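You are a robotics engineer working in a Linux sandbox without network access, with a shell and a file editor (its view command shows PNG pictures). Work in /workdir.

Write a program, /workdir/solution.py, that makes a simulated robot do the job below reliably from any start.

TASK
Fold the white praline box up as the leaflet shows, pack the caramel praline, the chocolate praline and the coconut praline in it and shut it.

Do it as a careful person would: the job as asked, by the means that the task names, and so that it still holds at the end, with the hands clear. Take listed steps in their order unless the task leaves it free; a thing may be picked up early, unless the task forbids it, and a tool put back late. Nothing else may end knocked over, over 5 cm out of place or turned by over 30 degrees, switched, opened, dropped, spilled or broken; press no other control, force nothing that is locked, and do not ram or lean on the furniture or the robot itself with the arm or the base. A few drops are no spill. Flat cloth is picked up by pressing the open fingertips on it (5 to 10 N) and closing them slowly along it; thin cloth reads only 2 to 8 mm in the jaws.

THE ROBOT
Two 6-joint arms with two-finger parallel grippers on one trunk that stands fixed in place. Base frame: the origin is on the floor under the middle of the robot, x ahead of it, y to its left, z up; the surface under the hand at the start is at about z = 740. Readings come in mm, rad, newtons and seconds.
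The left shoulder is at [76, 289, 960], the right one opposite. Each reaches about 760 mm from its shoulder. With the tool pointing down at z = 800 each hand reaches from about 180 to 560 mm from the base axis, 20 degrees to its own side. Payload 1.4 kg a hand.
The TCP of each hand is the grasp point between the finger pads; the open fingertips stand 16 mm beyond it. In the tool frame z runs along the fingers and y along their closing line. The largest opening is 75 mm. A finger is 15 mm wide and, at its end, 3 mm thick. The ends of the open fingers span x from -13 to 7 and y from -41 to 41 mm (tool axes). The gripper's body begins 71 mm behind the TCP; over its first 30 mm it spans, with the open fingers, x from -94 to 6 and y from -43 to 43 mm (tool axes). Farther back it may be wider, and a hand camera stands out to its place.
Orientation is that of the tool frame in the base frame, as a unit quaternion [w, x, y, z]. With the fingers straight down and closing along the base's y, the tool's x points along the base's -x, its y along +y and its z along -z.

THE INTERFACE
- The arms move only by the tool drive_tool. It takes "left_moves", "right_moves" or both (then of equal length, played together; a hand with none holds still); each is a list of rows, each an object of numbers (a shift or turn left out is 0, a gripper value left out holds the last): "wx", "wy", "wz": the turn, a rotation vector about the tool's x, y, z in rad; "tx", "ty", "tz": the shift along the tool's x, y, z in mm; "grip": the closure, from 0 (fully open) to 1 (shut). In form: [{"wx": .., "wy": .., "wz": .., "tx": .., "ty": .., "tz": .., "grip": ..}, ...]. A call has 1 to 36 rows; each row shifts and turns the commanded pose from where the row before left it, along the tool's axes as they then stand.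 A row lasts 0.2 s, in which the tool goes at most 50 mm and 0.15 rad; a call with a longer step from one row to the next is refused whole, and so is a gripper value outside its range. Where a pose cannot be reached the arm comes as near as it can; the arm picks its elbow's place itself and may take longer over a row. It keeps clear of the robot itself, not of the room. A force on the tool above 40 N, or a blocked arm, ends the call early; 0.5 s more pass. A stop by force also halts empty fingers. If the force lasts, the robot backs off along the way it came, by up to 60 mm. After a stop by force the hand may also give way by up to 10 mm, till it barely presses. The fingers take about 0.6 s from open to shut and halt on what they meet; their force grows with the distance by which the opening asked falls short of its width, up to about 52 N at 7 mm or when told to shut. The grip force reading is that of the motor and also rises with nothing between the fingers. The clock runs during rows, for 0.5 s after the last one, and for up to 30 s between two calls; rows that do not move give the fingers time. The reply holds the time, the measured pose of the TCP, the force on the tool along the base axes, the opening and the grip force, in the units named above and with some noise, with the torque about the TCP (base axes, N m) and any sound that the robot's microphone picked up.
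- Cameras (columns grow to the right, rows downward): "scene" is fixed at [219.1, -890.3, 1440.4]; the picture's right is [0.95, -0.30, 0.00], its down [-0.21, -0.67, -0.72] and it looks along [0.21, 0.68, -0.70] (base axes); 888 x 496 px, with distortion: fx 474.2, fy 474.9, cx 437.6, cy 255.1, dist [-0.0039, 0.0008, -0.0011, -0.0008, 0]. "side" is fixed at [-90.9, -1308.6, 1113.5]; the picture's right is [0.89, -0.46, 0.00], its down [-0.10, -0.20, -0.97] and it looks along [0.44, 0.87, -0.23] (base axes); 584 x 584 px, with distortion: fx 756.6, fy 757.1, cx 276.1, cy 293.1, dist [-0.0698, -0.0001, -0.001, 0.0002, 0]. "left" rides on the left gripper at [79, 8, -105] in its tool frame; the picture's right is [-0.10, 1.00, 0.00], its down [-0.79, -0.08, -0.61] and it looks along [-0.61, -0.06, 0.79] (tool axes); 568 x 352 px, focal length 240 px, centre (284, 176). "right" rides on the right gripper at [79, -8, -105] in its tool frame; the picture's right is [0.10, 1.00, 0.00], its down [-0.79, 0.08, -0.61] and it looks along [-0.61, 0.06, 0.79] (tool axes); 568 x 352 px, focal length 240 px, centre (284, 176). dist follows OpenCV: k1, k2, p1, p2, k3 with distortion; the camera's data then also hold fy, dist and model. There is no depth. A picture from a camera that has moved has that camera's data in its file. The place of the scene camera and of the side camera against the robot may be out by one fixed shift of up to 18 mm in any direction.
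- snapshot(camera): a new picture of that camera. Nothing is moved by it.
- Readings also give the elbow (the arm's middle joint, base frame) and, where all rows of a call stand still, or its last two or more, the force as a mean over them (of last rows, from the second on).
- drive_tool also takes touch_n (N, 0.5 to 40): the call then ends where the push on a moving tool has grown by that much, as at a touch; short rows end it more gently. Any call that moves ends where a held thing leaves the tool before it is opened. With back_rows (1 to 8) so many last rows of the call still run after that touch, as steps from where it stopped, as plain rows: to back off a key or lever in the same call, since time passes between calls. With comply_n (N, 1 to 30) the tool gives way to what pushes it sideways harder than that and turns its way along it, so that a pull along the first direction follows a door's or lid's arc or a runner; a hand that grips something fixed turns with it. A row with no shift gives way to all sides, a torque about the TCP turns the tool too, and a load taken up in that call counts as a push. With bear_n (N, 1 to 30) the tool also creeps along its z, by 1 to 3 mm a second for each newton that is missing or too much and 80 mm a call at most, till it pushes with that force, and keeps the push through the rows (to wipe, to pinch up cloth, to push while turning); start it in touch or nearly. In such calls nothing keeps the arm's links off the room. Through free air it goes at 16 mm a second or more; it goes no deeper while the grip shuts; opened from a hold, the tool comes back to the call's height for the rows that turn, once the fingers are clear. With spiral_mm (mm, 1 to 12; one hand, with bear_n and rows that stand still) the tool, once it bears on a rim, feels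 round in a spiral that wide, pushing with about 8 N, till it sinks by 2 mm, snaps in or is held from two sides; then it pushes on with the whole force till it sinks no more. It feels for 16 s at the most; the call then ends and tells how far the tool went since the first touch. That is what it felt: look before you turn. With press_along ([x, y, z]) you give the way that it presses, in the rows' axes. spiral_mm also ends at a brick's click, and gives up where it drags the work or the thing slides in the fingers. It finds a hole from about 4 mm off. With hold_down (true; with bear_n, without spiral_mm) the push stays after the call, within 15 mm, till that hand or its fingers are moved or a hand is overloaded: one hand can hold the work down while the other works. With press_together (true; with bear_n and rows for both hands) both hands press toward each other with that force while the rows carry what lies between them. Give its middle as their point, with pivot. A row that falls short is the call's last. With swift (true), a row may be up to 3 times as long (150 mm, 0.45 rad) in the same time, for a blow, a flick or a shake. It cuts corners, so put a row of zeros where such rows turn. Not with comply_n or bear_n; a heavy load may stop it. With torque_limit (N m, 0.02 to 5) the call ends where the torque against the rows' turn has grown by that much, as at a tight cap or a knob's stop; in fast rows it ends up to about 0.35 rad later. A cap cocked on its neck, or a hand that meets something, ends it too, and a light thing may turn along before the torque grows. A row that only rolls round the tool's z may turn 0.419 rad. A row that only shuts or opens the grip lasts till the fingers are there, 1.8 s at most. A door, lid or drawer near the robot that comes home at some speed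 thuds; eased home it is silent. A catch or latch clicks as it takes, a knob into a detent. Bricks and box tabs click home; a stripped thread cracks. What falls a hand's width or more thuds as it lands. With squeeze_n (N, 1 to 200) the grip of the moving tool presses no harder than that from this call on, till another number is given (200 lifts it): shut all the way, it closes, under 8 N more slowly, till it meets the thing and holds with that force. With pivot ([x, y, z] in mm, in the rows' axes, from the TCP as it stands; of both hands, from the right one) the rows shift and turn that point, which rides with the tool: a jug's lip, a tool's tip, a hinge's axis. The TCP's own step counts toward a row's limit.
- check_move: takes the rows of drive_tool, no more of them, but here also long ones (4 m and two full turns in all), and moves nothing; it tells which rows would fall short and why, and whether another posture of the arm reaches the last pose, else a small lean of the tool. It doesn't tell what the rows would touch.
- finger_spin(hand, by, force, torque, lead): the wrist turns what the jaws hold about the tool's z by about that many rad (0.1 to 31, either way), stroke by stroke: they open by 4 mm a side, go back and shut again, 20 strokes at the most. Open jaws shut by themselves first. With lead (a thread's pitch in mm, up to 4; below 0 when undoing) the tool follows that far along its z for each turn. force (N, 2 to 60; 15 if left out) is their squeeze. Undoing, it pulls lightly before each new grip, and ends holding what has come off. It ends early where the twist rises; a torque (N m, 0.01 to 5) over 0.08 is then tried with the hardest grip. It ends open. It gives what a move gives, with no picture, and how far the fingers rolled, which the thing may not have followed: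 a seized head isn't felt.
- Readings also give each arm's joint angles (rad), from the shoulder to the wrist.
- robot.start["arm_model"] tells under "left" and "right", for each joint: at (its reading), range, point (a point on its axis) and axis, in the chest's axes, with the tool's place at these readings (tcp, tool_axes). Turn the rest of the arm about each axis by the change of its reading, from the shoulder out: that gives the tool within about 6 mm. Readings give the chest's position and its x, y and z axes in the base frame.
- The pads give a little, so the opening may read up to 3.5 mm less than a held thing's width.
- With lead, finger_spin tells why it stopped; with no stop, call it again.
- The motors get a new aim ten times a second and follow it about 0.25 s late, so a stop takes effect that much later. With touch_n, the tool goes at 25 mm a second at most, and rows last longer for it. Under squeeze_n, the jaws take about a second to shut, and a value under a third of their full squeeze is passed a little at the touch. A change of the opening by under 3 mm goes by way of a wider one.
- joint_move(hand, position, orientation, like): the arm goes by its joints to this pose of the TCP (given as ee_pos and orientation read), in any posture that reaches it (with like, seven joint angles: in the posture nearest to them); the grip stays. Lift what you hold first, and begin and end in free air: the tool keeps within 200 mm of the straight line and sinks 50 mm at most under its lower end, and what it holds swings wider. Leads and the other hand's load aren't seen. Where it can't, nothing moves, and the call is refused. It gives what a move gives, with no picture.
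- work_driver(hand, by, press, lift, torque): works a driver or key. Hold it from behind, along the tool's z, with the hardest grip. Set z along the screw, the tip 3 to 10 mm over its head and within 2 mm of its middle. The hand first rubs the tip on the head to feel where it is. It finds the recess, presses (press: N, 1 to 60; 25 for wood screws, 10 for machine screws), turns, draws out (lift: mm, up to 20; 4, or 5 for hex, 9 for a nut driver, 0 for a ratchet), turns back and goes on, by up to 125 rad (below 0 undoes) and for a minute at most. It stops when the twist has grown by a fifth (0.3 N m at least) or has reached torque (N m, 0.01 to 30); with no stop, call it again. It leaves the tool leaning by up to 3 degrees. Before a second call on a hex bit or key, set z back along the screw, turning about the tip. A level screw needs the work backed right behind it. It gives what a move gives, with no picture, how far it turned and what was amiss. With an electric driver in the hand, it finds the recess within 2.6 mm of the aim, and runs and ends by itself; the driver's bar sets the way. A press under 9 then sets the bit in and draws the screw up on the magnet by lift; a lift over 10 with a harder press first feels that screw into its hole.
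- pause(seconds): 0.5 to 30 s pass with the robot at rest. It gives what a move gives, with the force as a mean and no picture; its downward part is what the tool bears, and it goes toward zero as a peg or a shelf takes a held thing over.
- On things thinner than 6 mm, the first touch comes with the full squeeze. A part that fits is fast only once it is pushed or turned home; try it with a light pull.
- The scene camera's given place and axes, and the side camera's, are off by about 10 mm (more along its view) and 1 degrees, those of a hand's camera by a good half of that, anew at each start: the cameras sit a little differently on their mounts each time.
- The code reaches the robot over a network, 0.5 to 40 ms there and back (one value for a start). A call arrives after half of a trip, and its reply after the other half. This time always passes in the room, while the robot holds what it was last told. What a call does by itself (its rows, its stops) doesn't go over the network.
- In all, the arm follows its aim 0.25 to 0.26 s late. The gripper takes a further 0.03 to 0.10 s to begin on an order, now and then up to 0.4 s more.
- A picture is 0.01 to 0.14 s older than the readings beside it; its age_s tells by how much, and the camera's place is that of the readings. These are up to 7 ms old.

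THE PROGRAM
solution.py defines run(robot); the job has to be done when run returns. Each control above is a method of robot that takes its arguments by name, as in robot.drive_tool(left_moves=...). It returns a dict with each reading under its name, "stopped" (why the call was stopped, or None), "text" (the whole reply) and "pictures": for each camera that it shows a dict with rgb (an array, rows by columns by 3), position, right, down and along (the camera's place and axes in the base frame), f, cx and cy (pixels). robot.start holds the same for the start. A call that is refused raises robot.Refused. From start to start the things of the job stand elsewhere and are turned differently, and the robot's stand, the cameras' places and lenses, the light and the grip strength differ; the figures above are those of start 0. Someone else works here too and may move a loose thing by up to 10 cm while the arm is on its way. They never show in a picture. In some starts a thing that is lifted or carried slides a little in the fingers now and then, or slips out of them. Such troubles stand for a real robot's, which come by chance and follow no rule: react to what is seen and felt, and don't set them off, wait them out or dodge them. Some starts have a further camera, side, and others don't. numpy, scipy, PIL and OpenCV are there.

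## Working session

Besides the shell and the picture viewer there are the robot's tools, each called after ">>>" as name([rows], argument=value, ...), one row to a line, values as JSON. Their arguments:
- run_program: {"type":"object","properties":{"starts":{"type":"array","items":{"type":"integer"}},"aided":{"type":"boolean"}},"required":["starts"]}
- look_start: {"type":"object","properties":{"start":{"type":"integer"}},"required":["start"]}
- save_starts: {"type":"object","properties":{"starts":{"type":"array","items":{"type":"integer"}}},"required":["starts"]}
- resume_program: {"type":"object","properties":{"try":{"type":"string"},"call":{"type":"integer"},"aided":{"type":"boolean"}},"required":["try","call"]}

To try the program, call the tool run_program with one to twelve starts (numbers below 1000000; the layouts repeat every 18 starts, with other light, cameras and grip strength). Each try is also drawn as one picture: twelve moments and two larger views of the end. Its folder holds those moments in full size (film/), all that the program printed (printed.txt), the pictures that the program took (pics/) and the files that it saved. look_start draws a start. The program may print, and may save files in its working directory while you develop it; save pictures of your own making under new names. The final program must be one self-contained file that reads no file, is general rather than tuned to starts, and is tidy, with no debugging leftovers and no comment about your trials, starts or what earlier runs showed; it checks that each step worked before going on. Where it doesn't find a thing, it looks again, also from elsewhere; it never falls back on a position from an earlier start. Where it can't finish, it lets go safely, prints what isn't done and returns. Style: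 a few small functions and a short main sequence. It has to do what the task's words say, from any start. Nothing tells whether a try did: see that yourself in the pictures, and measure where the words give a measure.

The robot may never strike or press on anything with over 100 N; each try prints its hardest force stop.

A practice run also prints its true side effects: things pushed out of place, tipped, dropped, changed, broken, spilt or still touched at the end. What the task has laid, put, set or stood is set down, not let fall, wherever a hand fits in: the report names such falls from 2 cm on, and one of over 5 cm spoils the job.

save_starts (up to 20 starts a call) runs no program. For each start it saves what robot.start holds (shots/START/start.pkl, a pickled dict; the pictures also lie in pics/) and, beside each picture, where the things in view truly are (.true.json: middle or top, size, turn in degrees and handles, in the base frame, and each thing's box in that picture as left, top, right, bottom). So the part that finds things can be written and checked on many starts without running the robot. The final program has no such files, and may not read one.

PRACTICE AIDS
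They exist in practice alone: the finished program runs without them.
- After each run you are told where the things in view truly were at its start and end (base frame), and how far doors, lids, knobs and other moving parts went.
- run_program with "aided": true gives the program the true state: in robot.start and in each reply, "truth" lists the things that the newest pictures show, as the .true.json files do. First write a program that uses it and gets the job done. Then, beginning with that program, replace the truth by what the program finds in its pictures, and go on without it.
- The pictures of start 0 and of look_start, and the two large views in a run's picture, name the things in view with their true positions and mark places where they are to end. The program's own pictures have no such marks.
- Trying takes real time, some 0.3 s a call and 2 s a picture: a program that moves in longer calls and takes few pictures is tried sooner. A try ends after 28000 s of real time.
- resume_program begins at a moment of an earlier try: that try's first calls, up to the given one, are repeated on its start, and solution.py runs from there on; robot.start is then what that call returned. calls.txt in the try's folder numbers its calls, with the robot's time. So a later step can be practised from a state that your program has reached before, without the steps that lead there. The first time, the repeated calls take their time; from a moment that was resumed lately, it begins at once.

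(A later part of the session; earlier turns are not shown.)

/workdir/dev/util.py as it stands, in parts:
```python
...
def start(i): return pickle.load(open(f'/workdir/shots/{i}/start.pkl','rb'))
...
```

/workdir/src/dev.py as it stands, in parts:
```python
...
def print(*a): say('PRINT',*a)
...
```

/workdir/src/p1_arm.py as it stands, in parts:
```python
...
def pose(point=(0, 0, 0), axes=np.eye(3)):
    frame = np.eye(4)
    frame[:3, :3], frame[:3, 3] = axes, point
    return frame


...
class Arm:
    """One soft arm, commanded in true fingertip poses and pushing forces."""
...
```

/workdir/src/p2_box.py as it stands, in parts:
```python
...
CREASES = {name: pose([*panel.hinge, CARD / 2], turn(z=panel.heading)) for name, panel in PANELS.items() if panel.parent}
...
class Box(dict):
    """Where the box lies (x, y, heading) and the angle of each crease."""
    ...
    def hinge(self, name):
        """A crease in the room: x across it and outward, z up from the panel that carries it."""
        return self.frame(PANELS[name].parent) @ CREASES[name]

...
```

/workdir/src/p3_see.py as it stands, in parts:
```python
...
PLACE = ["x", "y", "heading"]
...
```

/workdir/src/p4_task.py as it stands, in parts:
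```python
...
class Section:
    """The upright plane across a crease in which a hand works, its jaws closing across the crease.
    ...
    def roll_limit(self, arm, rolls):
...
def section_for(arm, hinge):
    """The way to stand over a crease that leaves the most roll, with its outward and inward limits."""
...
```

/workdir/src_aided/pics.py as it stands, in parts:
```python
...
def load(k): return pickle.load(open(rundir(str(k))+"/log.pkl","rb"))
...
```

```bash
cd /workdir/src; cat dev.py main.py mk.py out.sh pics.py vt.py; tail -5 ../solution.py
```

```text
# ---------------------------------------------------------------- DEV
import pickle, base64, sys, traceback, time
STATE=None
SHORT={'near side':'NS','far side':'FS','near front ear':'NF','far front ear':'FF','near back ear':'NB','far back ear':'FB','front wall':'FW','wall top':'WT','inner wall':'IW','back wall':'BW','lid':'LID','near wing':'NW','far wing':'FG','tuck flap':'TF'}
def tname(n): return n.replace('white praline box ','').replace('right','near').replace('left','far').replace('lid wing','wing').replace('lid flap','tuck flap')
OUT=[]; LOG=[]; TRUE={}; THINGS={}; CK={}; CELL=[]; OLD=[v+'0' for v in SHORT.values()]
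def say(*a): OUT.append(' '.join(map(str,a)))
def f3(v): return ','.join(str(round(float(x))) for x in v)
def changes():
    now=['%.0f,%.0f'%(TRUE.get('x',0),TRUE.get('y',0)),'h%.0f'%TRUE.get('heading',0),'t%.0f'%TRUE.get('tilt',0)]+[f"{v}{round(TRUE[k])}" for k,v in SHORT.items() if k in TRUE]+[n[:3]+f3(THINGS[n+' praline']['centre'])+'t%.0f'%THINGS[n+' praline'].get('tilt',0) for n in('coconut','chocolate','caramel') if n+' praline' in THINGS]
    s=' '.join(x for x in now if x not in OLD); OLD[:]=now; return s
def note(r):
    for t in r.get('truth',[]):
        n=tname(t['name']); THINGS[n]=t
        if n in SHORT: TRUE[n]=t['now']
        if n=='white praline box':
            h=(t['yaw']-90)%360; TRUE.update(x=t['centre'][0]-1.5*cos(h),y=t['centre'][1]-1.5*sin(h),heading=h,tilt=t['tilt'])
class Spy:
    def __init__(s,robot): s.r=robot; s.start=robot.start; s.Refused=robot.Refused; s.n=0
    def __getattr__(s,name):
        def call(**k):
            st=[f for f in traceback.extract_stack() if f.name not in('call','drive','move','run','main','<module>','<lambda>') and 'solution' in f.filename]
            tag='/'.join(f.name[:9] for f in st[-2:] if f.name not in('travel',) or 1)
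            s.n+=1
            try: r=getattr(s.r,name)(**k)
            except s.r.Refused as e: say(s.n,tag,'REFUSED',str(e)[:200]); raise
            note(r); e=dict(n=s.n,name=name,tag=tag,r={a:b for a,b in r.items() if a not in('text','truth')},true=dict(TRUE),fresh=[tname(t['name']) for t in r.get('truth',[])]); LOG.append(e)
            h=k.get('hand') or ('left' if 'left_moves' in k else 'right' if 'right_moves' in k else None)
            ex=[l for l in r.get('text','').split('\n') if l and not l.startswith(('left_','right_','chest','clock','left joints','right joints','stops so'))] if name!='snapshot' else []
            if h and CELL:
                a=getattr(CELL[0],h); a.reply=r; B=turn(z=90); now=a.now(); e['cmd']=a.command; e['h']=h
                say(s.n,tag,h[0],*(('e',f3(B.T@(now[:3,3]-a.aim[:3,3])),'F',f3(B.T@r[h+'_force'])) if name=='drive_tool' else ()),'g%.0f'%a.opening()+('/%.0f'%r[h+'_gripper_force'] if a.squeeze else ''),'|',changes(),*ex)
            else:
                c=changes()
                if c or ex: say(s.n,name[:5],k.get('seconds',''),'|',c,*ex)
            return r
        return call
def dump(cell): return pickle.dumps(dict(arms={h:{k:v for k,v in getattr(cell,h).__dict__.items() if k not in('robot','reply')} for h in('left','right')},box=dict(cell.box or {}),cell={k:(np.uint8(np.clip(v,0,255)) if k=='room' and v is not None else v) for k,v in cell.__dict__.items() if k not in('left','right','box')},TRUE=TRUE,THINGS=THINGS,n=cell.left.robot.n))
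def ck(name=''):
    c=CELL[0]; n=c.left.robot.n; CK[n]=dump(c); say('== ck',n,name,'t=%.0f'%max(c.left.reply['clock'],c.right.reply['clock']),'cpu %.0f'%time.process_time())
_track,_cal,_pral,_free=View.track,SeeingArm.calibrate,View.pralines,Cell.free_place
def track(v,box,names):
    t=time.process_time(); b=_track(v,box,names); LOG[-1].update(prior=dict(box),names=names,camera=v.camera,fit=b and dict(b))
    say(LOG[-1]['n'],'LOOK',*([f"{SHORT[n]}{b[n]:.0f}"+(f"({TRUE.get(n,0):.0f}{'' if n in LOG[-1]['fresh'] else '?'})" if TRUE else '') for n in names]+['at',f3([b[k]-TRUE.get(k,0) for k in PLACE]),'sh%.2f'%v.share(b,WHOLE_RIM)] if b else [names,'NONE']),'%.0fs'%(time.process_time()-t)); return b
def calibrate(a,blank,known,views):
    b=_cal(a,blank,known,views); say('CAL',a.name,bool(b),np.round(a.flaws*FLAWS,1).tolist(),b and [round(float(v.share(b,WHOLE_RIM)),2) for v in views]); return b
def pralines(v):
    p=_pral(v); LOG[-1].update(camera=v.camera); say(LOG[-1]['n'],'PRAL',*[n[:3]+' '+f3(c) for n,c in p.items()]); return p
def free_place(c,*a):
    b=_free(c,*a); say('FREE',f3(a),'edge',c.edge,'->',f3([b['x'],b['y']])); return b
View.track,SeeingArm.calibrate,View.pralines,Cell.free_place=track,calibrate,pralines,free_place
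def print(*a): say('PRINT',*a)
def run(robot):
    spy=Spy(robot)
    try:
        if STATE:
            S=pickle.loads(base64.b64decode(STATE)); cell=Cell.__new__(Cell); cell.box=Box(S['box']); cell.__dict__.update(S['cell']); cell.room=np.float32(cell.room); TRUE.update(S['TRUE']); THINGS.update(S['THINGS']); spy.n=S['n']
            first=robot.start if 'clock' in robot.start else spy.pause(seconds=0.5)
            for h in('left','right'):
                a=SeeingArm.__new__(SeeingArm); a.__dict__.update(S['arms'][h],robot=spy,reply=first); setattr(cell,h,a)
        else: cell=Cell(spy)
        note(robot.start); changes(); LOG.append(dict(n=spy.n,name='start',tag='',r=robot.start,true=dict(TRUE))); CELL.append(cell); main(cell)
    except Exception: say('EXC',traceback.format_exc().split('\n')[-2],[f"{f.name}:{f.lineno}" for f in traceback.extract_tb(sys.exc_info()[2])])
    finally:
        if CELL: ck('end')
        pickle.dump(LOG,open('log.pkl','wb')); pickle.dump(CK,open('ck.pkl','wb')); open('out.txt','w').write('\n'.join(OUT)+'\n')
def main(cell):
    for k,(n,f) in enumerate(STEPS.items()):
        if FIRST<=k<=LAST: f(cell); ck(f'stage {k} done')
    if LAST>6: cell.right.park(); cell.right.wait(5); cell.left.robot.snapshot(camera='scene')
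#!/usr/bin/env python3
import sys,pickle,base64,os,glob
os.chdir('/workdir/src')
def rundir(k):
    ds=sorted(glob.glob('/workdir/runs/*'),key=lambda d:(int(os.path.basename(d).split('_')[0]),d))
    return [d for d in ds if d.endswith(k)][0] if '_' in k else ds[int(k)] if int(k)<0 else [d for d in ds if int(os.path.basename(d).split('_')[0])==int(k)][0]
def source(): return ''.join(open(f).read() for f in('p1_arm.py','p2_box.py',os.environ.get('V',open('vis.txt').read().strip()),'p4_task.py','dev.py','main.py'))
if __name__=='__main__':
    src=source()+'\nFIRST,LAST=%s,%s\n'%(os.environ.get('A',0),os.environ.get('B',99))
    if len(sys.argv)>2: src+='\nSTATE=%r\n'%base64.b64encode(pickle.load(open(rundir(sys.argv[1])+'/ck.pkl','rb'))[int(sys.argv[2])])
    open('../solution.py','w').write(src)
#!/bin/bash
for x in $(ls -d /workdir/runs/* | sort -V | tail -${2:-1}); do echo $x; grep -E "${1:-.}" $x/out.txt | sed -E '/pack|fetch|set_in/!s/ (coc|cho|car)[-0-9,]+t[0-9]+//g' | grep -v -E 'travel [lr] g[0-9]* \| *$|(approach|withdraw) [lr] .*\| *$|^[0-9]+ (pause|snaps) [0-9.]* \| *$'; tail -5 $x/printed.txt; done; date
#!/usr/bin/env python3
import sys,pickle,cv2,numpy as np,os; from mk import rundir
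def load(k): return pickle.load(open(rundir(str(k))+"/log.pkl","rb"))
def mont(ims,cols,name='a'):
    h=max(i.shape[0] for i in ims); w=max(i.shape[1] for i in ims)
    ims=[np.pad(i,((0,h-i.shape[0]),(0,w-i.shape[1]),(0,0))) for i in ims]
    while len(ims)%cols: ims.append(ims[0]*0)
    cv2.imwrite(f'/workdir/view/{name}.png',np.vstack([np.hstack(ims[k:k+cols]) for k in range(0,len(ims),cols)]))
if __name__=='__main__':
    cv2.imwrite('/workdir/view/a.png',np.zeros((8,8,3),np.uint8))
    L=load(sys.argv[1]); cols,w=int(sys.argv[2]),int(sys.argv[3]); ims=[]
    for a in sys.argv[4:] or ['1-9999']:
        a,_,c=a.partition(':'); lo,_,hi=a.partition('-')
        for e in L:
            if not int(lo)<=e['n']<=int(hi or lo): continue
            for n,p in (e['r'].get('pictures') or {}).items():
                if os.environ.get('C') and n not in os.environ['C']: continue
                im=p['rgb'][...,::-1]
                if c: k=[int(x) for x in c.split(',')]; im=im[k[1]:k[3],k[0]:k[2]]
                s=w/im.shape[1]; im=cv2.resize(im,(w,int(im.shape[0]*s)),interpolation=cv2.INTER_CUBIC if s>1 else cv2.INTER_AREA)
                im=(255*(im/255.)**float(os.environ.get('G',0.85))).astype(np.uint8)
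                cv2.putText(im,f"{e['n']} {n}",(4,14),0,0.5,(0,160,0),1); ims.append(im)
    mont(ims,cols)
import pickle,numpy as np,cv2,time,sys
G={}; exec(''.join(open('/workdir/src/'+f).read() for f in('p1_arm.py','p2_box.py','p3_see.py')),G); globals().update(G)
np.set_printoptions(precision=1,suppress=True,linewidth=170)
def flat(x=400,y=-170,h=90): return Box(dict.fromkeys(CREASES,0.),x=x,y=y,heading=h)
def campose(p): return pose(p['position'],rotation(rotvec(np.array([p['right'],p['down'],p['along']]).T)))
def draw(v,box,txt='',s=1):
    im=cv2.resize(np.clip(v.image[...,::-1]*200,0,255).astype(np.uint8),None,fx=s,fy=s,interpolation=cv2.INTER_CUBIC if s>1 else cv2.INTER_AREA); A=hanging_from(PANELS)
    e=v.expected(box,A); f=set(v.match(box,A,2)[0].index)
    for i,p in zip(e.index,e.pixels): cv2.circle(im,tuple(int(k) for k in(p+.5)*s),1,(0,200,0) if i in f else (255,0,255),-1)
    cv2.putText(im,txt,(4,im.shape[0]-6),0,.45,(0,255,255),1); return im
def mont(ims,cols):
    while len(ims)%cols: ims.append(ims[0]*0)
    cv2.imwrite('/workdir/view/a.png',np.vstack([np.hstack(ims[k:k+cols]) for k in range(0,len(ims),cols)]))
def load63(s):
    st,out=pickle.load(open(f'/workdir/runs/063_start{s}/log.pkl','rb'))
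    class R: start=st
    A={h:SeeingArm(R,h) for h in('left','right')}
    V={h:[View(o['p'],o['q'],A[h].true_pose(o['q'])@A[h].mount) for o in out if o['h']==h] for h in A}
    T={t['name']:t for o in out for t in o['truth']}
    return A,V,T
    for k,(n,f) in enumerate(STEPS.items()):
        if FIRST<=k<=LAST: f(cell); ck(f'stage {k} done')
    if LAST>6: cell.right.park(); cell.right.wait(5); cell.left.robot.snapshot(camera='scene')

FIRST,LAST=0,99
```

>>> run_program(starts=[0,2,4,6], aided=true)

```text
start 0: the program ran to its end; ended at 118 s after 85 calls; force stops 0; side effects: none; picture: runs/064_start0/film.png
truly, at the start (base frame, mm): white praline box middle [493.0, -252.0, 741.0], turned 154.0 degrees; caramel praline middle [463.0, 53.0, 758.0], turned -160.0 degrees; white praline box inside top [493.0, -253.0, 743.0], turned 154.0 degrees; chocolate praline middle [436.0, 128.0, 758.0], turned -120.0 degrees; coconut praline middle [408.0, 203.0, 758.0], turned -80.0 degrees; praline board middle [436.0, 128.0, 745.0], turned 20.0 degrees; white praline box right front ear middle [440.0, -84.0, 741.0], turned to -0.0 degrees (shut 90.0, open 0.0); white praline box right side middle [384.0, -199.0, 741.0], turned to 0.0 degrees (shut 90.0, open 0.0); white praline box right back ear middle [329.0, -313.0, 741.0], turned to 0.0 degrees (shut 90.0, open 0.0); white praline box inner wall middle [573.0, -87.0, 741.0], turned to 0.0 degrees (shut 90.0, open 0.0); white praline box wall top middle [561.0, -112.0, 741.0], turned to -0.0 degrees (shut 90.0, open 0.0); white praline box front wall middle [549.0, -138.0, 741.0], turned to -0.0 degrees (shut 90.0, open 0.0); white praline box back wall middle [438.0, -366.0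, 741.0], turned to -0.0 degrees (shut 90.0, open 0.0); white praline box right lid wing middle [283.0, -430.0, 741.0], turned to 0.0 degrees (shut 90.0, open 0.0); white praline box lid middle [385.0, -475.0, 741.0], turned to 0.0 degrees (shut 90.0, open 0.0); white praline box left side middle [603.0, -305.0, 741.0], turned to 0.0 degrees (shut 90.0, open 0.0)
truly, at the end (base frame, mm): white praline box middle [424.0, -228.0, 742.0], turned 164.0 degrees; caramel praline middle [463.0, 53.0, 758.0], turned -160.0 degrees; white praline box inside top [424.0, -230.0, 743.0], turned 164.0 degrees; chocolate praline middle [436.0, 128.0, 758.0], turned -120.0 degrees; coconut praline middle [408.0, 203.0, 758.0], turned -80.0 degrees; white praline box back wall middle [388.0, -350.0, 741.0], turned to 0.0 degrees (shut 90.0, open 0.0); white praline box right back ear middle [272.0, -315.0, 742.0], turned to 0.1 degrees (shut 90.0, open 0.0); white praline box right side middle [308.0, -194.0, 742.0], turned to 0.2 degrees (shut 90.0, open 0.0); white praline box left back ear middle [505.0, -384.0, 742.0], turned to 0.2 degrees (shut 90.0, open 0.0); white praline box left side middle [541.0, -263.0, 742.0], turned to 0.3 degrees (shut 90.0, open 0.0); white praline box lid middle [354.0, -466.0, 741.0], turned to -0.0 degrees (shut 90.0, open 0.0); white praline box right lid wing middle [246.0, -438.0, 742.0], turned to 0.1 degrees (shut 90.0, open 0.0); white praline box front wall middle [460.0, -107.0, 742.0], turned to -0.0 degrees (shut 90.0, open 0.0); white praline box left lid wing middle [460.0, -501.0, 742.0], turned to 0.0 degrees (shut 90.0, open 0.0); white praline box wall top middle [468.0, -80.0, 741.0], turned to 0.0 degrees (shut 90.0, open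 0.0); white praline box right front ear middle [344.0, -72.0, 742.0], turned to -0.0 degrees (shut 90.0, open 0.0)
truly, parts that move: white praline box right front ear turns from 90 (shut) to 0 (open) degrees: -0 at the start, -0 to -0 on the way, -0 at the end; white praline box right side turns from 90 (shut) to 0 (open) degrees: 0 at the start, 0 to 0.2 on the way, 0.2 at the end; white praline box right back ear turns from 90 (shut) to 0 (open) degrees: 0 at the start, 0 to 0.1 on the way, 0.1 at the end; white praline box inner wall turns from 90 (shut) to 0 (open) degrees: 0 at the start, 0 to 0 on the way, 0 at the end; white praline box wall top turns from 90 (shut) to 0 (open) degrees: -0 at the start, -0 to -0 on the way, 0 at the end; white praline box front wall turns from 90 (shut) to 0 (open) degrees: -0 at the start, -0 to -0 on the way, -0 at the end; white praline box back wall turns from 90 (shut) to 0 (open) degrees: -0 at the start, -0 to -0 on the way, 0 at the end; white praline box right lid wing turns from 90 (shut) to 0 (open) degrees: 0 at the start, 0 to 0.1 on the way, 0.1 at the end

start 2: the program ran to its end; ended at 119 s after 85 calls; force stops 0; side effects: none; picture: runs/064_start2/film.png
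truly, at the start (base frame, mm): white praline box middle [312.0, -199.0, 741.0], turned 152.0 degrees; caramel praline middle [481.0, 121.0, 758.0], turned -88.0 degrees; white praline box inside top [312.0, -200.0, 743.0], turned 152.0 degrees; chocolate praline middle [401.0, 118.0, 758.0], turned -48.0 degrees; coconut praline middle [321.0, 115.0, 758.0], turned -8.0 degrees; praline board middle [401.0, 118.0, 745.0], turned 92.0 degrees; white praline box right front ear middle [265.0, -29.0, 741.0], turned to -0.0 degrees (shut 90.0, open 0.0); white praline box inner wall middle [398.0, -37.0, 741.0], turned to 0.0 degrees (shut 90.0, open 0.0); white praline box wall top middle [385.0, -62.0, 741.0], turned to -0.0 degrees (shut 90.0, open 0.0); white praline box front wall middle [372.0, -87.0, 741.0], turned to -0.0 degrees (shut 90.0, open 0.0); white praline box right side middle [205.0, -141.0, 741.0], turned to 0.0 degrees (shut 90.0, open 0.0); white praline box left side middle [420.0, -256.0, 741.0], turned to 0.0 degrees (shut 90.0, open 0.0); white praline box back wall middle [253.0, -310.0, 741.0], turned to -0.0 degrees (shut 90.0, open 0.0); white praline box left front ear middle [480.0, -143.0, 741.0], turned to -0.0 degrees (shut 90.0, open 0.0); white praline box left back ear middle [360.0, -367.0, 741.0], turned to 0.0 degrees (shut 90.0, open 0.0); red napkin middle [551.0, 310.0, 753.0], its own corners [[619.0, 294.0, 741.0], [626.0, 374.0, 751.0], [450.0, 289.0, 741.0], [558.0, 210.0, 742.0]], 35% lying open
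truly, at the end (base frame, mm): white praline box middle [375.0, -204.0, 741.0], turned 164.0 degrees; caramel praline middle [481.0, 121.0, 758.0], turned -88.0 degrees; white praline box inside top [375.0, -205.0, 743.0], turned 164.0 degrees; chocolate praline middle [401.0, 118.0, 758.0], turned -48.0 degrees; coconut praline middle [321.0, 115.0, 758.0], turned -8.0 degrees; white praline box back wall middle [341.0, -326.0, 741.0], turned to -0.0 degrees (shut 90.0, open 0.0); white praline box left back ear middle [458.0, -358.0, 742.0], turned to 0.5 degrees (shut 90.0, open 0.0); white praline box left side middle [492.0, -237.0, 742.0], turned to 0.1 degrees (shut 90.0, open 0.0); white praline box right back ear middle [224.0, -292.0, 742.0], turned to 0.2 degrees (shut 90.0, open 0.0); white praline box right side middle [258.0, -170.0, 742.0], turned to 0.4 degrees (shut 90.0, open 0.0); white praline box lid middle [308.0, -443.0, 741.0], turned to 0.0 degrees (shut 90.0, open 0.0); white praline box front wall middle [410.0, -82.0, 742.0], turned to 0.1 degrees (shut 90.0, open 0.0); white praline box left lid wing middle [414.0, -476.0, 742.0], turned to 0.3 degrees (shut 90.0, open 0.0); white praline box right lid wing middle [199.0, -415.0, 742.0], turned to 0.2 degrees (shut 90.0, open 0.0); white praline box left front ear middle [527.0, -114.0, 742.0], turned to 0.3 degrees (shut 90.0, open 0.0); white praline box wall top middle [417.0, -54.0, 742.0], turned to 0.0 degrees (shut 90.0, open 0.0)
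truly, parts that move: white praline box right front ear turns from 90 (shut) to 0 (open) degrees: -0 at the start, -0 to -0 on the way, 0 at the end; white praline box inner wall turns from 90 (shut) to 0 (open) degrees: 0 at the start, 0 to 0 on the way, 0 at the end; white praline box wall top turns from 90 (shut) to 0 (open) degrees: -0 at the start, -0 to -0 on the way, 0 at the end; white praline box front wall turns from 90 (shut) to 0 (open) degrees: -0 at the start, -0 to 0.1 on the way, 0.1 at the end; white praline box right side turns from 90 (shut) to 0 (open) degrees: 0 at the start, 0 to 0.4 on the way, 0.4 at the end; white praline box left side turns from 90 (shut) to 0 (open) degrees: 0 at the start, 0 to 0.2 on the way, 0.1 at the end; white praline box back wall turns from 90 (shut) to 0 (open) degrees: -0 at the start, -0 to -0 on the way, -0 at the end; white praline box left front ear turns from 90 (shut) to 0 (open) degrees: -0 at the start, -0 to 0.9 on the way, 0.3 at the end

start 4: the program ran to its end; ended at 112 s after 85 calls; force stops 0; side effects: none; picture: runs/064_start4/film.png
truly, at the start (base frame, mm): white praline box middle [483.0, -75.0, 741.0], turned 168.0 degrees; caramel praline middle [741.0, 232.0, 758.0], turned -86.0 degrees; white praline box inside top [483.0, -76.0, 743.0], turned 168.0 degrees; chocolate praline middle [662.0, 227.0, 758.0], turned -46.0 degrees; coconut praline middle [582.0, 222.0, 758.0], turned -6.0 degrees; white praline box right side middle [364.0, -49.0, 741.0], turned to 0.0 degrees (shut 90.0, open 0.0); white praline box right back ear middle [338.0, -172.0, 741.0], turned to 0.0 degrees (shut 90.0, open 0.0); white praline box right front ear middle [391.0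, 76.0, 741.0], turned to -0.0 degrees (shut 90.0, open 0.0); white praline box inner wall middle [522.0, 104.0, 741.0], turned to 0.0 degrees (shut 90.0, open 0.0); white praline box wall top middle [516.0, 77.0, 741.0], turned to -0.0 degrees (shut 90.0, open 0.0); white praline box back wall middle [456.0, -198.0, 741.0], turned to -0.0 degrees (shut 90.0, open 0.0); white praline box front wall middle [510.0, 49.0, 741.0], turned to -0.0 degrees (shut 90.0, open 0.0); white praline box right lid wing middle [321.0, -297.0, 741.0], turned to 0.0 degrees (shut 90.0, open 0.0); white praline box lid middle [431.0, -317.0, 741.0], turned to -0.0 degrees (shut 90.0, open 0.0); praline board middle [662.0, 227.0, 745.0], turned 94.0 degrees; white praline box left side middle [602.0, -100.0, 741.0], turned to 0.0 degrees (shut 90.0, open 0.0)
truly, at the end (base frame, mm): white praline box middle [404.0, -194.0, 741.0], turned 176.0 degrees; caramel praline middle [741.0, 232.0, 758.0], turned -86.0 degrees; white praline box inside top [404.0, -195.0, 743.0], turned 176.0 degrees; chocolate praline middle [662.0, 227.0, 758.0], turned -46.0 degrees; coconut praline middle [582.0, 222.0, 758.0], turned -6.0 degrees; white praline box back wall middle [395.0, -320.0, 741.0], turned to -0.0 degrees (shut 90.0, open 0.0); white praline box right back ear middle [274.0, -310.0, 742.0], turned to 0.2 degrees (shut 90.0, open 0.0); white praline box left back ear middle [516.0, -329.0, 742.0], turned to 0.3 degrees (shut 90.0, open 0.0); white praline box right side middle [283.0, -185.0, 742.0], turned to 0.4 degrees (shut 90.0, open 0.0); white praline box left side middle [526.0, -203.0, 742.0], turned to 0.3 degrees (shut 90.0, open 0.0); white praline box lid middle [386.0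, -441.0, 741.0], turned to 0.0 degrees (shut 90.0, open 0.0); white praline box right lid wing middle [274.0, -436.0, 742.0], turned to 0.2 degrees (shut 90.0, open 0.0); white praline box front wall middle [414.0, -67.0, 742.0], turned to 0.0 degrees (shut 90.0, open 0.0); white praline box left lid wing middle [497.0, -453.0, 742.0], turned to 0.4 degrees (shut 90.0, open 0.0); white praline box wall top middle [416.0, -39.0, 742.0], turned to 0.0 degrees (shut 90.0, open 0.0); white praline box right front ear middle [293.0, -57.0, 742.0], turned to -0.0 degrees (shut 90.0, open 0.0)
truly, parts that move: white praline box right side turns from 90 (shut) to 0 (open) degrees: 0 at the start, 0 to 0.4 on the way, 0.4 at the end; white praline box right back ear turns from 90 (shut) to 0 (open) degrees: 0 at the start, 0 to 0.2 on the way, 0.2 at the end; white praline box right front ear turns from 90 (shut) to 0 (open) degrees: -0 at the start, -0 to -0 on the way, -0 at the end; white praline box inner wall turns from 90 (shut) to 0 (open) degrees: 0 at the start, 0 to 0 on the way, 0 at the end; white praline box wall top turns from 90 (shut) to 0 (open) degrees: -0 at the start, -0 to -0 on the way, 0 at the end; white praline box back wall turns from 90 (shut) to 0 (open) degrees: -0 at the start, -0 to -0 on the way, -0 at the end; white praline box front wall turns from 90 (shut) to 0 (open) degrees: -0 at the start, -0 to 0.1 on the way, 0 at the end; white praline box right lid wing turns from 90 (shut) to 0 (open) degrees: 0 at the start, 0 to 0.2 on the way, 0.2 at the end

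start 6: the program ran to its end; ended at 117 s after 85 calls; force stops 0; side effects: none; picture: runs/064_start6/film.png
truly, at the start (base frame, mm): white praline box middle [424.0, -199.0, 741.0], turned 153.0 degrees; caramel praline middle [424.0, 173.0, 758.0], turned -51.0 degrees; white praline box inside top [423.0, -200.0, 743.0], turned 153.0 degrees; chocolate praline middle [362.0, 123.0, 758.0], turned -11.0 degrees; coconut praline middle [300.0, 72.0, 758.0], turned 29.0 degrees; praline board middle [362.0, 123.0, 745.0], turned 129.0 degrees; white praline box right side middle [316.0, -143.0, 741.0], turned to 0.0 degrees (shut 90.0, open 0.0); white praline box right back ear middle [258.0, -255.0, 741.0], turned to 0.0 degrees (shut 90.0, open 0.0); white praline box right front ear middle [375.0, -30.0, 741.0], turned to -0.0 degrees (shut 90.0, open 0.0); white praline box back wall middle [365.0, -311.0, 741.0], turned to -0.0 degrees (shut 90.0, open 0.0); white praline box front wall middle [482.0, -86.0, 741.0], turned to -0.0 degrees (shut 90.0, open 0.0); white praline box wall top middle [495.0, -61.0, 741.0], turned to -0.0 degrees (shut 90.0, open 0.0); white praline box right lid wing middle [209.0, -371.0, 741.0], turned to 0.0 degrees (shut 90.0, open 0.0); white praline box inner wall middle [508.0, -36.0, 741.0], turned to 0.0 degrees (shut 90.0, open 0.0); white praline box left side middle [532.0, -255.0, 741.0], turned to 0.0 degrees (shut 90.0, open 0.0); white praline box lid middle [310.0, -419.0, 741.0], turned to -0.0 degrees (shut 90.0, open 0.0)
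truly, at the end (base frame, mm): white praline box middle [424.0, -222.0, 741.0], turned 156.0 degrees; caramel praline middle [424.0, 173.0, 758.0], turned -51.0 degrees; white praline box inside top [423.0, -223.0, 743.0], turned 156.0 degrees; chocolate praline middle [362.0, 123.0, 758.0], turned -11.0 degrees; coconut praline middle [300.0, 72.0, 758.0], turned 29.0 degrees; white praline box back wall middle [372.0, -337.0, 741.0], turned to 0.0 degrees (shut 90.0, open 0.0); white praline box left back ear middle [483.0, -387.0, 742.0], turned to 0.2 degrees (shut 90.0, open 0.0); white praline box right back ear middle [261.0, -287.0, 742.0], turned to 0.2 degrees (shut 90.0, open 0.0); white praline box left side middle [535.0, -272.0, 742.0], turned to 0.2 degrees (shut 90.0, open 0.0); white praline box right side middle [313.0, -172.0, 742.0], turned to 0.1 degrees (shut 90.0, open 0.0); white praline box lid middle [322.0, -448.0, 742.0], turned to -0.0 degrees (shut 90.0, open 0.0); white praline box left lid wing middle [423.0, -497.0, 742.0], turned to 0.3 degrees (shut 90.0, open 0.0); white praline box right lid wing middle [219.0, -405.0, 742.0], turned to 0.1 degrees (shut 90.0, open 0.0); white praline box front wall middle [476.0, -106.0, 742.0], turned to 0.1 degrees (shut 90.0, open 0.0); white praline box wall top middle [487.0, -80.0, 742.0], turned to 0.0 degrees (shut 90.0, open 0.0); white praline box left front ear middle [587.0, -155.0, 742.0], turned to -0.0 degrees (shut 90.0, open 0.0)
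truly, parts that move: white praline box right side turns from 90 (shut) to 0 (open) degrees: 0 at the start, 0 to 0.2 on the way, 0.1 at the end; white praline box right back ear turns from 90 (shut) to 0 (open) degrees: 0 at the start, 0 to 0.2 on the way, 0.2 at the end; white praline box right front ear turns from 90 (shut) to 0 (open) degrees: -0 at the start, -0 to -0 on the way, -0 at the end; white praline box back wall turns from 90 (shut) to 0 (open) degrees: -0 at the start, -0 to -0 on the way, 0 at the end; white praline box front wall turns from 90 (shut) to 0 (open) degrees: -0 at the start, -0 to 0.1 on the way, 0.1 at the end; white praline box wall top turns from 90 (shut) to 0 (open) degrees: -0 at the start, -0 to -0 on the way, 0 at the end; white praline box right lid wing turns from 90 (shut) to 0 (open) degrees: 0 at the start, 0 to 0.1 on the way, 0.1 at the end; white praline box inner wall turns from 90 (shut) to 0 (open) degrees: 0 at the start, 0 to 0 on the way, 0 at the end
```

```bash
cd /workdir/src; ./out.sh 'LOOK|CAL|FREE|PRAL|PRINT|EXC|== ck' 4; sed -n 1,200p ../runs/064_start6/out.txt | grep -E 'slide' | head -20
```

```text
/workdir/runs/064_start0
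CAL right True [3.2, 4.2, -7.5, 0.4, -0.0, -0.2, 0.0, -0.7, -0.5, -0.6, -0.9, 0.9, 0.0, -0.0, -2.4, -0.1, -0.4, 0.0] [0.92, 0.15, 0.92, 0.96, 0.97, 0.89, 0.87, 0.93, 0.95, 0.97]
== ck 31 stage 0 done t=25 cpu 9
FREE 395,-200,70 edge 280.0 -> 395,-225
34 LOOK BW0(-0) at 2,2,0 sh0.88 0s
42 LOOK BW0(0) at 1,3,0 sh0.95 1s
50 LOOK BW0(-0) at 2,2,0 sh0.86 0s
58 LOOK BW0(0) at 2,1,0 sh0.88 0s
66 LOOK BW0(-0) at 1,2,0 sh0.88 0s
74 LOOK BW0(0) at 0,2,0 sh0.87 0s
82 LOOK BW0(0) at 1,3,0 sh0.87 0s
EXC <run_path>.Failed: the blank does not slide ['run:1296', 'main:1303', 'fold_sides:924', 'slide_blank:865']
== ck 85 end t=118 cpu 12
/workdir/runs/064_start2
CAL right True [-2.4, -0.5, 1.9, 0.0, 1.0, 0.1, 0.0, -1.1, -0.2, -1.7, -0.6, 3.2, -0.0, -0.0, -1.3, -0.1, -0.1, 0.0] [0.96, 1.0, 0.88, 0.99, 1.0, 0.94, 0.98, 0.97, 0.93, 0.8]
== ck 31 stage 0 done t=25 cpu 9
FREE 395,-200,70 edge 150.0 -> 370,-200
34 LOOK BW-0(-0) at 4,2,0 sh0.90 0s
42 LOOK BW0(0) at 4,2,0 sh0.87 1s
50 LOOK BW0(0) at 3,2,0 sh0.87 0s
58 LOOK BW-0(0) at 3,2,0 sh0.86 0s
66 LOOK BW0(0) at 3,3,0 sh0.86 0s
74 LOOK BW0(0) at 4,3,0 sh0.86 0s
82 LOOK BW0(0) at 3,3,1 sh0.86 0s
EXC <run_path>.Failed: the blank does not slide ['run:1296', 'main:1303', 'fold_sides:924', 'slide_blank:865']
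== ck 85 end t=119 cpu 13
/workdir/runs/064_start4
CAL right True [3.7, -4.0, 1.4, 0.1, 0.1, -0.2, 0.0, -0.2, -0.2, -0.6, 2.0, 4.4, 0.0, -0.0, 0.5, -0.0, -0.7, 0.0] [0.92, 0.89, 0.96, 1.0, 0.99, 0.95, 0.98, 0.85, 0.95, 0.94]
== ck 31 stage 0 done t=25 cpu 9
FREE 395,-200,70 edge 320.0 -> 395,-200
34 LOOK BW0(-0) at 3,-3,-1 sh0.87 0s
42 LOOK BW0(-0) at 1,-2,-1 sh0.94 1s
50 LOOK BW0(0) at 0,-3,-1 sh0.90 1s
58 LOOK BW0(0) at 1,-4,-1 sh0.88 0s
66 LOOK BW0(-0) at 1,-4,-1 sh0.87 0s
74 LOOK BW0(-0) at 0,-4,-1 sh0.88 0s
82 LOOK BW0(0) at 1,-3,-1 sh0.88 0s
EXC <run_path>.Failed: the blank does not slide ['run:1296', 'main:1303', 'fold_sides:924', 'slide_blank:865']
== ck 85 end t=112 cpu 13
/workdir/runs/064_start6
CAL right True [-2.2, 3.1, -4.8, -0.5, -0.1, -0.7, 0.0, -0.9, 0.1, -1.6, 1.5, -2.0, 0.0, -0.0, -0.6, -0.1, -0.4, 0.0] [0.91, 1.0, 0.86, 0.87, 1.0, 0.95, 0.96, 0.9, 0.95, 0.84]
== ck 31 stage 0 done t=24 cpu 8
FREE 395,-200,70 edge 236.0 -> 395,-225
34 LOOK BW0(-0) at 5,-6,-1 sh0.88 0s
42 LOOK BW0(0) at 4,-7,-1 sh0.87 0s
50 LOOK BW0(0) at 3,-6,0 sh0.89 0s
58 LOOK BW0(-0) at 2,-5,0 sh0.88 0s
66 LOOK BW-0(0) at 3,-6,0 sh0.88 0s
74 LOOK BW0(0) at 2,-6,-1 sh0.88 0s
82 LOOK BW0(0) at 2,-5,-1 sh0.88 0s
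EXC <run_path>.Failed: the blank does not slide ['run:1296', 'main:1303', 'fold_sides:924', 'slide_blank:865']
== ck 85 end t=118 cpu 12
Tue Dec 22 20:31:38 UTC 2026
36 slide_bla/approach r e -1,3,0 F 0,1,2 g70 | 
37 fold_side/slide_bla r e 0,0,1 F 1,0,-3 g70 | 424,-217 h65
44 slide_bla/approach r e -2,1,0 F 1,-1,2 g70 | 
45 fold_side/slide_bla r e 0,-1,0 F -1,-1,-3 g70 | 424,-220
52 slide_bla/approach r e -2,2,-1 F 1,1,2 g70 | 
53 fold_side/slide_bla r e 0,0,1 F 0,4,-3 g70 | 424,-221
60 slide_bla/approach r e -2,2,-3 F 1,-1,2 g70 | 
61 fold_side/slide_bla r e -1,-1,-1 F 0,1,-2 g70 | 423,-222
68 slide_bla/approach r e 1,3,-2 F 0,2,4 g70 | 
69 fold_side/slide_bla r e 0,0,-1 F 0,-2,-4 g70 | h66
76 slide_bla/approach r e -1,2,-1 F 1,2,4 g70 | 
77 fold_side/slide_bla r e 0,0,-1 F 1,-1,-3 g70 | 423,-223
84 slide_bla/approach r e -1,3,-2 F 0,-1,2 g70 | 
85 fold_side/slide_bla r e 0,0,-1 F 0,1,-2 g70 | 
EXC <run_path>.Failed: the blank does not slide ['run:1296', 'main:1303', 'fold_sides:924', 'slide_blank:865']
```

```bash
cd /workdir/src; cat fake.py fakes.sh; cat > t1.py <<'E'
import pickle,json,glob,numpy as np
G={}; exec(''.join(open('/workdir/src/'+f).read() for f in('p1_arm.py','p2_box.py','p3_see.py','p4_task.py')),G); globals().update(G)
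for s in range(18):
    class R: start=pickle.load(open(f'/workdir/shots/{s}/start.pkl','rb'))
    T={}
    for f in glob.glob(f'/workdir/shots/{s}/pics/*.true.json'):
        j=json.load(open(f)); j=j if isinstance(j,list) else j.get('things',j)
        for t in j: T[t['name']]=t
    t=T['white praline box']; b=Box(dict.fromkeys(CREASES,0.),x=t['centre'][0],y=t['centre'][1],heading=(t['yaw']-90)%360)
    a=Arm(R,'right')
    print(s,[round(b[k]) for k in PLACE],[(n,section_for(a,b.hinge(n))[1:]) for n in('far side','near side')])
E
python3 t1.py
```

```text
# dry run: perfect arm, scripted truth
import traceback,sys,pickle,os,numpy as np
G={}; exec(compile(open('/workdir/solution.py').read(),'solution.py','exec'),G); globals().update({k:G[k] for k in('pose','rotation','Arm','FINGERTIP','Rotation')})
st=pickle.load(open('/workdir/shots/13/start.pkl','rb'))
from scipy.spatial.distance import cdist
def grid(x,y,z): return [[a,b,c] for a in np.linspace(*x) for b in np.linspace(*y) for c in np.linspace(*z)]
HAND=np.array(grid((-94,6,6),(-55,55,6),(-90,-120,2))+[[-44+36*np.cos(t),36*np.sin(t),z] for t in np.arange(0,6.28,.52) for z in range(-140,-281,-28)]+grid((60,100,3),(-22,22,3),(-105,-150,3))+grid((-45,6,3),(-40,40,3),(-45,-45,1))+grid((0,0,1),(-25,25,3),(0,0,1)))
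CL={}
class Fake:
    Refused=RuntimeError
    def __init__(s):
        s.start=st; s.r=dict(st,text='',stopped=None); s.r.pop('pictures'); s.A={h:Arm(s,h) for h in('left','right')}; s.t=0
        if G['STATE']:
            S=pickle.loads(G['base64'].b64decode(G['STATE']))
            for h,a in s.A.items(): s.set(h,S['arms'][h]['command'])
            s.start=dict(s.r)
    def set(s,h,C):
        a=s.A[h]; a.command=C; q,m=a.solve(C,np.array(s.r[h+'_joint angles'])[G['JOINTS']])
        if m<0: q,m=a.solve(C)
        D=cdist(*[G['carry'](b.command,HAND) for b in s.A.values()]); k=len(G['CK']); i,j=np.unravel_index(D.argmin(),D.shape)
        if G["CELL"] and D.min()<CL.get(k,[90])[0]: CL[k]=(round(D.min()),[f.name for f in traceback.extract_stack() if 'solution' in f.filename][3:5],HAND[i].round().tolist(),HAND[j].round().tolist(),[b.command[:3,3].round().tolist() for b in s.A.values()])
        if m<0: G['say']('CMD out of reach',h,C[:3,3].round(),np.degrees(q).round())
        else: s.r[h+'_joint angles']=list(np.insert(q,2,0))
    def drive_tool(s,**k):
        import traceback; fn=[f.name for f in traceback.extract_stack()]
        for h,a in s.A.items():
            for r in k.get(h+'_moves',[]):
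                t=[r.get(a,0) for a in('tx','ty','tz')]; w=[r.get(a,0) for a in('wx','wy','wz')]; assert np.linalg.norm(t)<=50 and np.linalg.norm(w)<=.15
                s.set(h,a.command@np.linalg.inv(FINGERTIP)@pose(t,rotation(w))@FINGERTIP); s.r['clock']+=.2
                if 'grip' in r: s.r[h+'_opening']=max(75*(1-r['grip']),48 if 'prise' in fn or 'transfer' in fn else 3)
        s.r['clock']+=.5; script(); return dict(s.r,text='click click' if 'pinch_home' in fn and loc('pinch_home').get('roll')==-6 else '')
    def joint_move(s,hand,position,orientation,like):
        s.r[hand+'_joint angles']=like; s.set(hand,pose(position,Rotation.from_quat(np.roll(orientation,-1)).as_matrix())@FINGERTIP); s.r['clock']+=2.5; return dict(s.r)
    def pause(s,seconds): s.r['clock']+=seconds; return dict(s.r)
    def snapshot(s,camera): return dict(pictures=st['pictures'])
# args: edge, x, y, heading, board's near y, leaflet x, left base shift, praline x y
EDGE,X,Y,H,BY,LX,SH,PX,PY=[float(a) for a in sys.argv[1:]]+[250,430,-100,70,150,700,0,420,250][len(sys.argv)-1:]
W=G['Box'](dict.fromkeys(G['CREASES'],0.),x=X,y=Y,heading=H); PR={n:np.array([PX-80*k,PY,757]) for k,n in enumerate(G['SPOTS'])}
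if G['STATE']: W.update(pickle.loads(G['base64'].b64decode(G['STATE']))['box'])
def loc(name):
    f=sys._getframe()
    while f:
        if f.f_code.co_name==name: return f.f_locals
        f=f.f_back
def script():
    for n in('slide_blank','shift_box'):
        if loc(n) and not loc('look'): W.update({k:loc(n)['goal'][k] for k in G['PLACE']})
    n=(loc('fold_flap') or {}).get('name','inner wall')
    if loc('prise'): W[n]=loc('prise')['angle']+16
    if loc('bend_flap'): W[n]=55 if 'tuck' in n else 71
    if loc('press_over'): W[n]=93
    if loc('twist_ear'): W[loc('twist_ear')['name']]=87
    if loc('raise_front'): W.update({'front wall':49,'inner wall':22})
    if loc('pinch_home'): W.update({'front wall':90,'wall top':90,'inner wall':90})
    if loc('transfer') and 'speed' in loc('transfer'): PR[loc('transfer')['name']]=loc('transfer')['target']
    if loc('lift_lid'): W.update({'back wall':26,'lid':5})
    if loc('tuck_in'): W.update({'back wall':90,'lid':90})
def cal(a,*k):
    if a.name=='left': a.base=pose([SH,0,0])
    return G['Box'](W)
def survey(c):
    c.left.park(); c.calibrate(c.right,G['RIGHT_STANDS']); P=G['PLAN']; c.edge=EDGE; c.room=np.float32(np.maximum(np.minimum(BY-P[...,1],LX-P[...,0]),0))
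G['STEPS']['find the blank']=survey; G['View'].track=lambda v,b,n:G['Box'](W); G['SeeingArm'].calibrate=cal; G['View'].pralines=lambda v:dict(PR)
import tempfile; os.chdir(tempfile.mkdtemp(prefix='fake')); G['pickle']=type('P',(),dict(dump=lambda *a:0,dumps=lambda *a:0,loads=pickle.loads)); G['run'](Fake()); os.system('grep -E "CMD|EXC|PRINT|ck.*end" out.txt | uniq | cut -c1-200 | head -8')
print('clearance',[v for v in CL.values() if v[0]<60])
#!/bin/bash
cd /workdir/src
export OMP_NUM_THREADS=1
(python3 fake.py; python3 fake.py 330 483 -75 78 170 700 0 741 232) > /tmp/f1 2>&1 &
(python3 fake.py 280 493 -252 64 -5 670 -15 605 60; python3 fake.py 150 288 -202 106 60 525 30 480 120) > /tmp/f2 2>&1; wait; cat /tmp/f1 /tmp/f2 | cut -c1-460
0 [493, -252, 64] [('far side', (0, 42)), ('near side', (-16, 36))]
1 [390, -150, 93] [('far side', (-12, 42)), ('near side', (-16, 42))]
2 [312, -199, 62] [('far side', (-16, 42)), ('near side', (-4, 42))]
3 [288, -202, 106] [('far side', (-16, 42)), ('near side', (4, 42))]
4 [483, -75, 78] [('far side', (4, 42)), ('near side', (-16, 30))]
5 [434, -189, 61] [('far side', (-8, 42)), ('near side', (-16, 42))]
6 [424, -199, 63] [('far side', (-8, 42)), ('near side', (-16, 42))]
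7 [386, -9, 82] [('far side', (0, 42)), ('near side', (-16, 42))]
8 [498, -171, 68] [('far side', (0, 42)), ('near side', (-16, 34))]
9 [430, -209, 118] [('far side', (-4, 42)), ('near side', (-16, 42))]
10 [467, -289, 100] [('far side', (4, 42)), ('near side', (-16, 38))]
11 [497, -98, 87] [('far side', (4, 42)), ('near side', (-16, 30))]
12 [491, -151, 75] [('far side', (4, 42)), ('near side', (-16, 30))]
13 [404, -51, 89] [('far side', (-4, 42)), ('near side', (-16, 38))]
14 [473, -218, 86] [('far side', (4, 42)), ('near side', (-16, 36))]
15 [421, -200, 80] [('far side', (-8, 42)), ('near side', (-16, 42))]
16 [393, -98, 60] [('far side', (-12, 42)), ('near side', (-16, 42))]
17 [444, -284, 72] [('far side', (-4, 42)), ('near side', (-16, 42))]
```

```bash
cd /workdir/src; cat > t1.py <<'E'
import pickle,json,glob,numpy as np
G={}; exec(''.join(open('/workdir/src/'+f).read() for f in('p1_arm.py','p2_box.py','p3_see.py','p4_task.py')),G); globals().update(G)
for s in (0,4,8,11,12,14):
    class R: start=pickle.load(open(f'/workdir/shots/{s}/start.pkl','rb'))
    T={}
    for f in glob.glob(f'/workdir/shots/{s}/pics/*.true.json'):
        j=json.load(open(f)); j=j if isinstance(j,list) else j.get('things',j)
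        for t in j: T[t['name']]=t
    t=T['white praline box']; b=Box(dict.fromkeys(CREASES,0.),x=t['centre'][0],y=t['centre'][1],heading=(t['yaw']-90)%360)
    a=Arm(R,'right')
    print(s,[round(b[k]) for k in PLACE])
    for lean in (0,12,-12):
      print('  ',lean,[[(S:=Section(b.hinge('near side')@pose([0,al,0]),o,lean)).roll_limit(a,range(10,43,2)) for al in(0,50,75)] for o in(-1,1)])
E
python3 t1.py; grep -h -A12 -m1 'prise' ../runs/06[01]_*/out.txt | head -30
```

```text
0 [493, -252, 64]
   0 [[10, 40, 40], [32, 36, 38]]
   12 [[10, 10, 36], [24, 30, 32]]
   -12 [[10, 42, 42], [38, 40, 42]]
4 [483, -75, 78]
   0 [[10, 10, 10], [24, 30, 32]]
   12 [[10, 10, 10], [12, 22, 24]]
   -12 [[10, 10, 10], [34, 38, 38]]
8 [498, -171, 68]
   0 [[10, 10, 10], [28, 34, 36]]
   12 [[10, 10, 10], [20, 26, 30]]
   -12 [[10, 10, 42], [36, 40, 42]]
11 [497, -98, 87]
   0 [[30, 32, 32], [24, 28, 28]]
   12 [[10, 26, 28], [16, 22, 24]]
   -12 [[36, 36, 36], [30, 32, 32]]
12 [491, -151, 75]
   0 [[10, 10, 38], [28, 32, 34]]
   12 [[10, 10, 10], [20, 26, 30]]
   -12 [[10, 42, 42], [36, 38, 38]]
14 [473, -218, 86]
   0 [[36, 36, 36], [34, 36, 36]]
   12 [[32, 34, 36], [30, 34, 36]]
   -12 [[40, 38, 38], [36, 36, 36]]
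```

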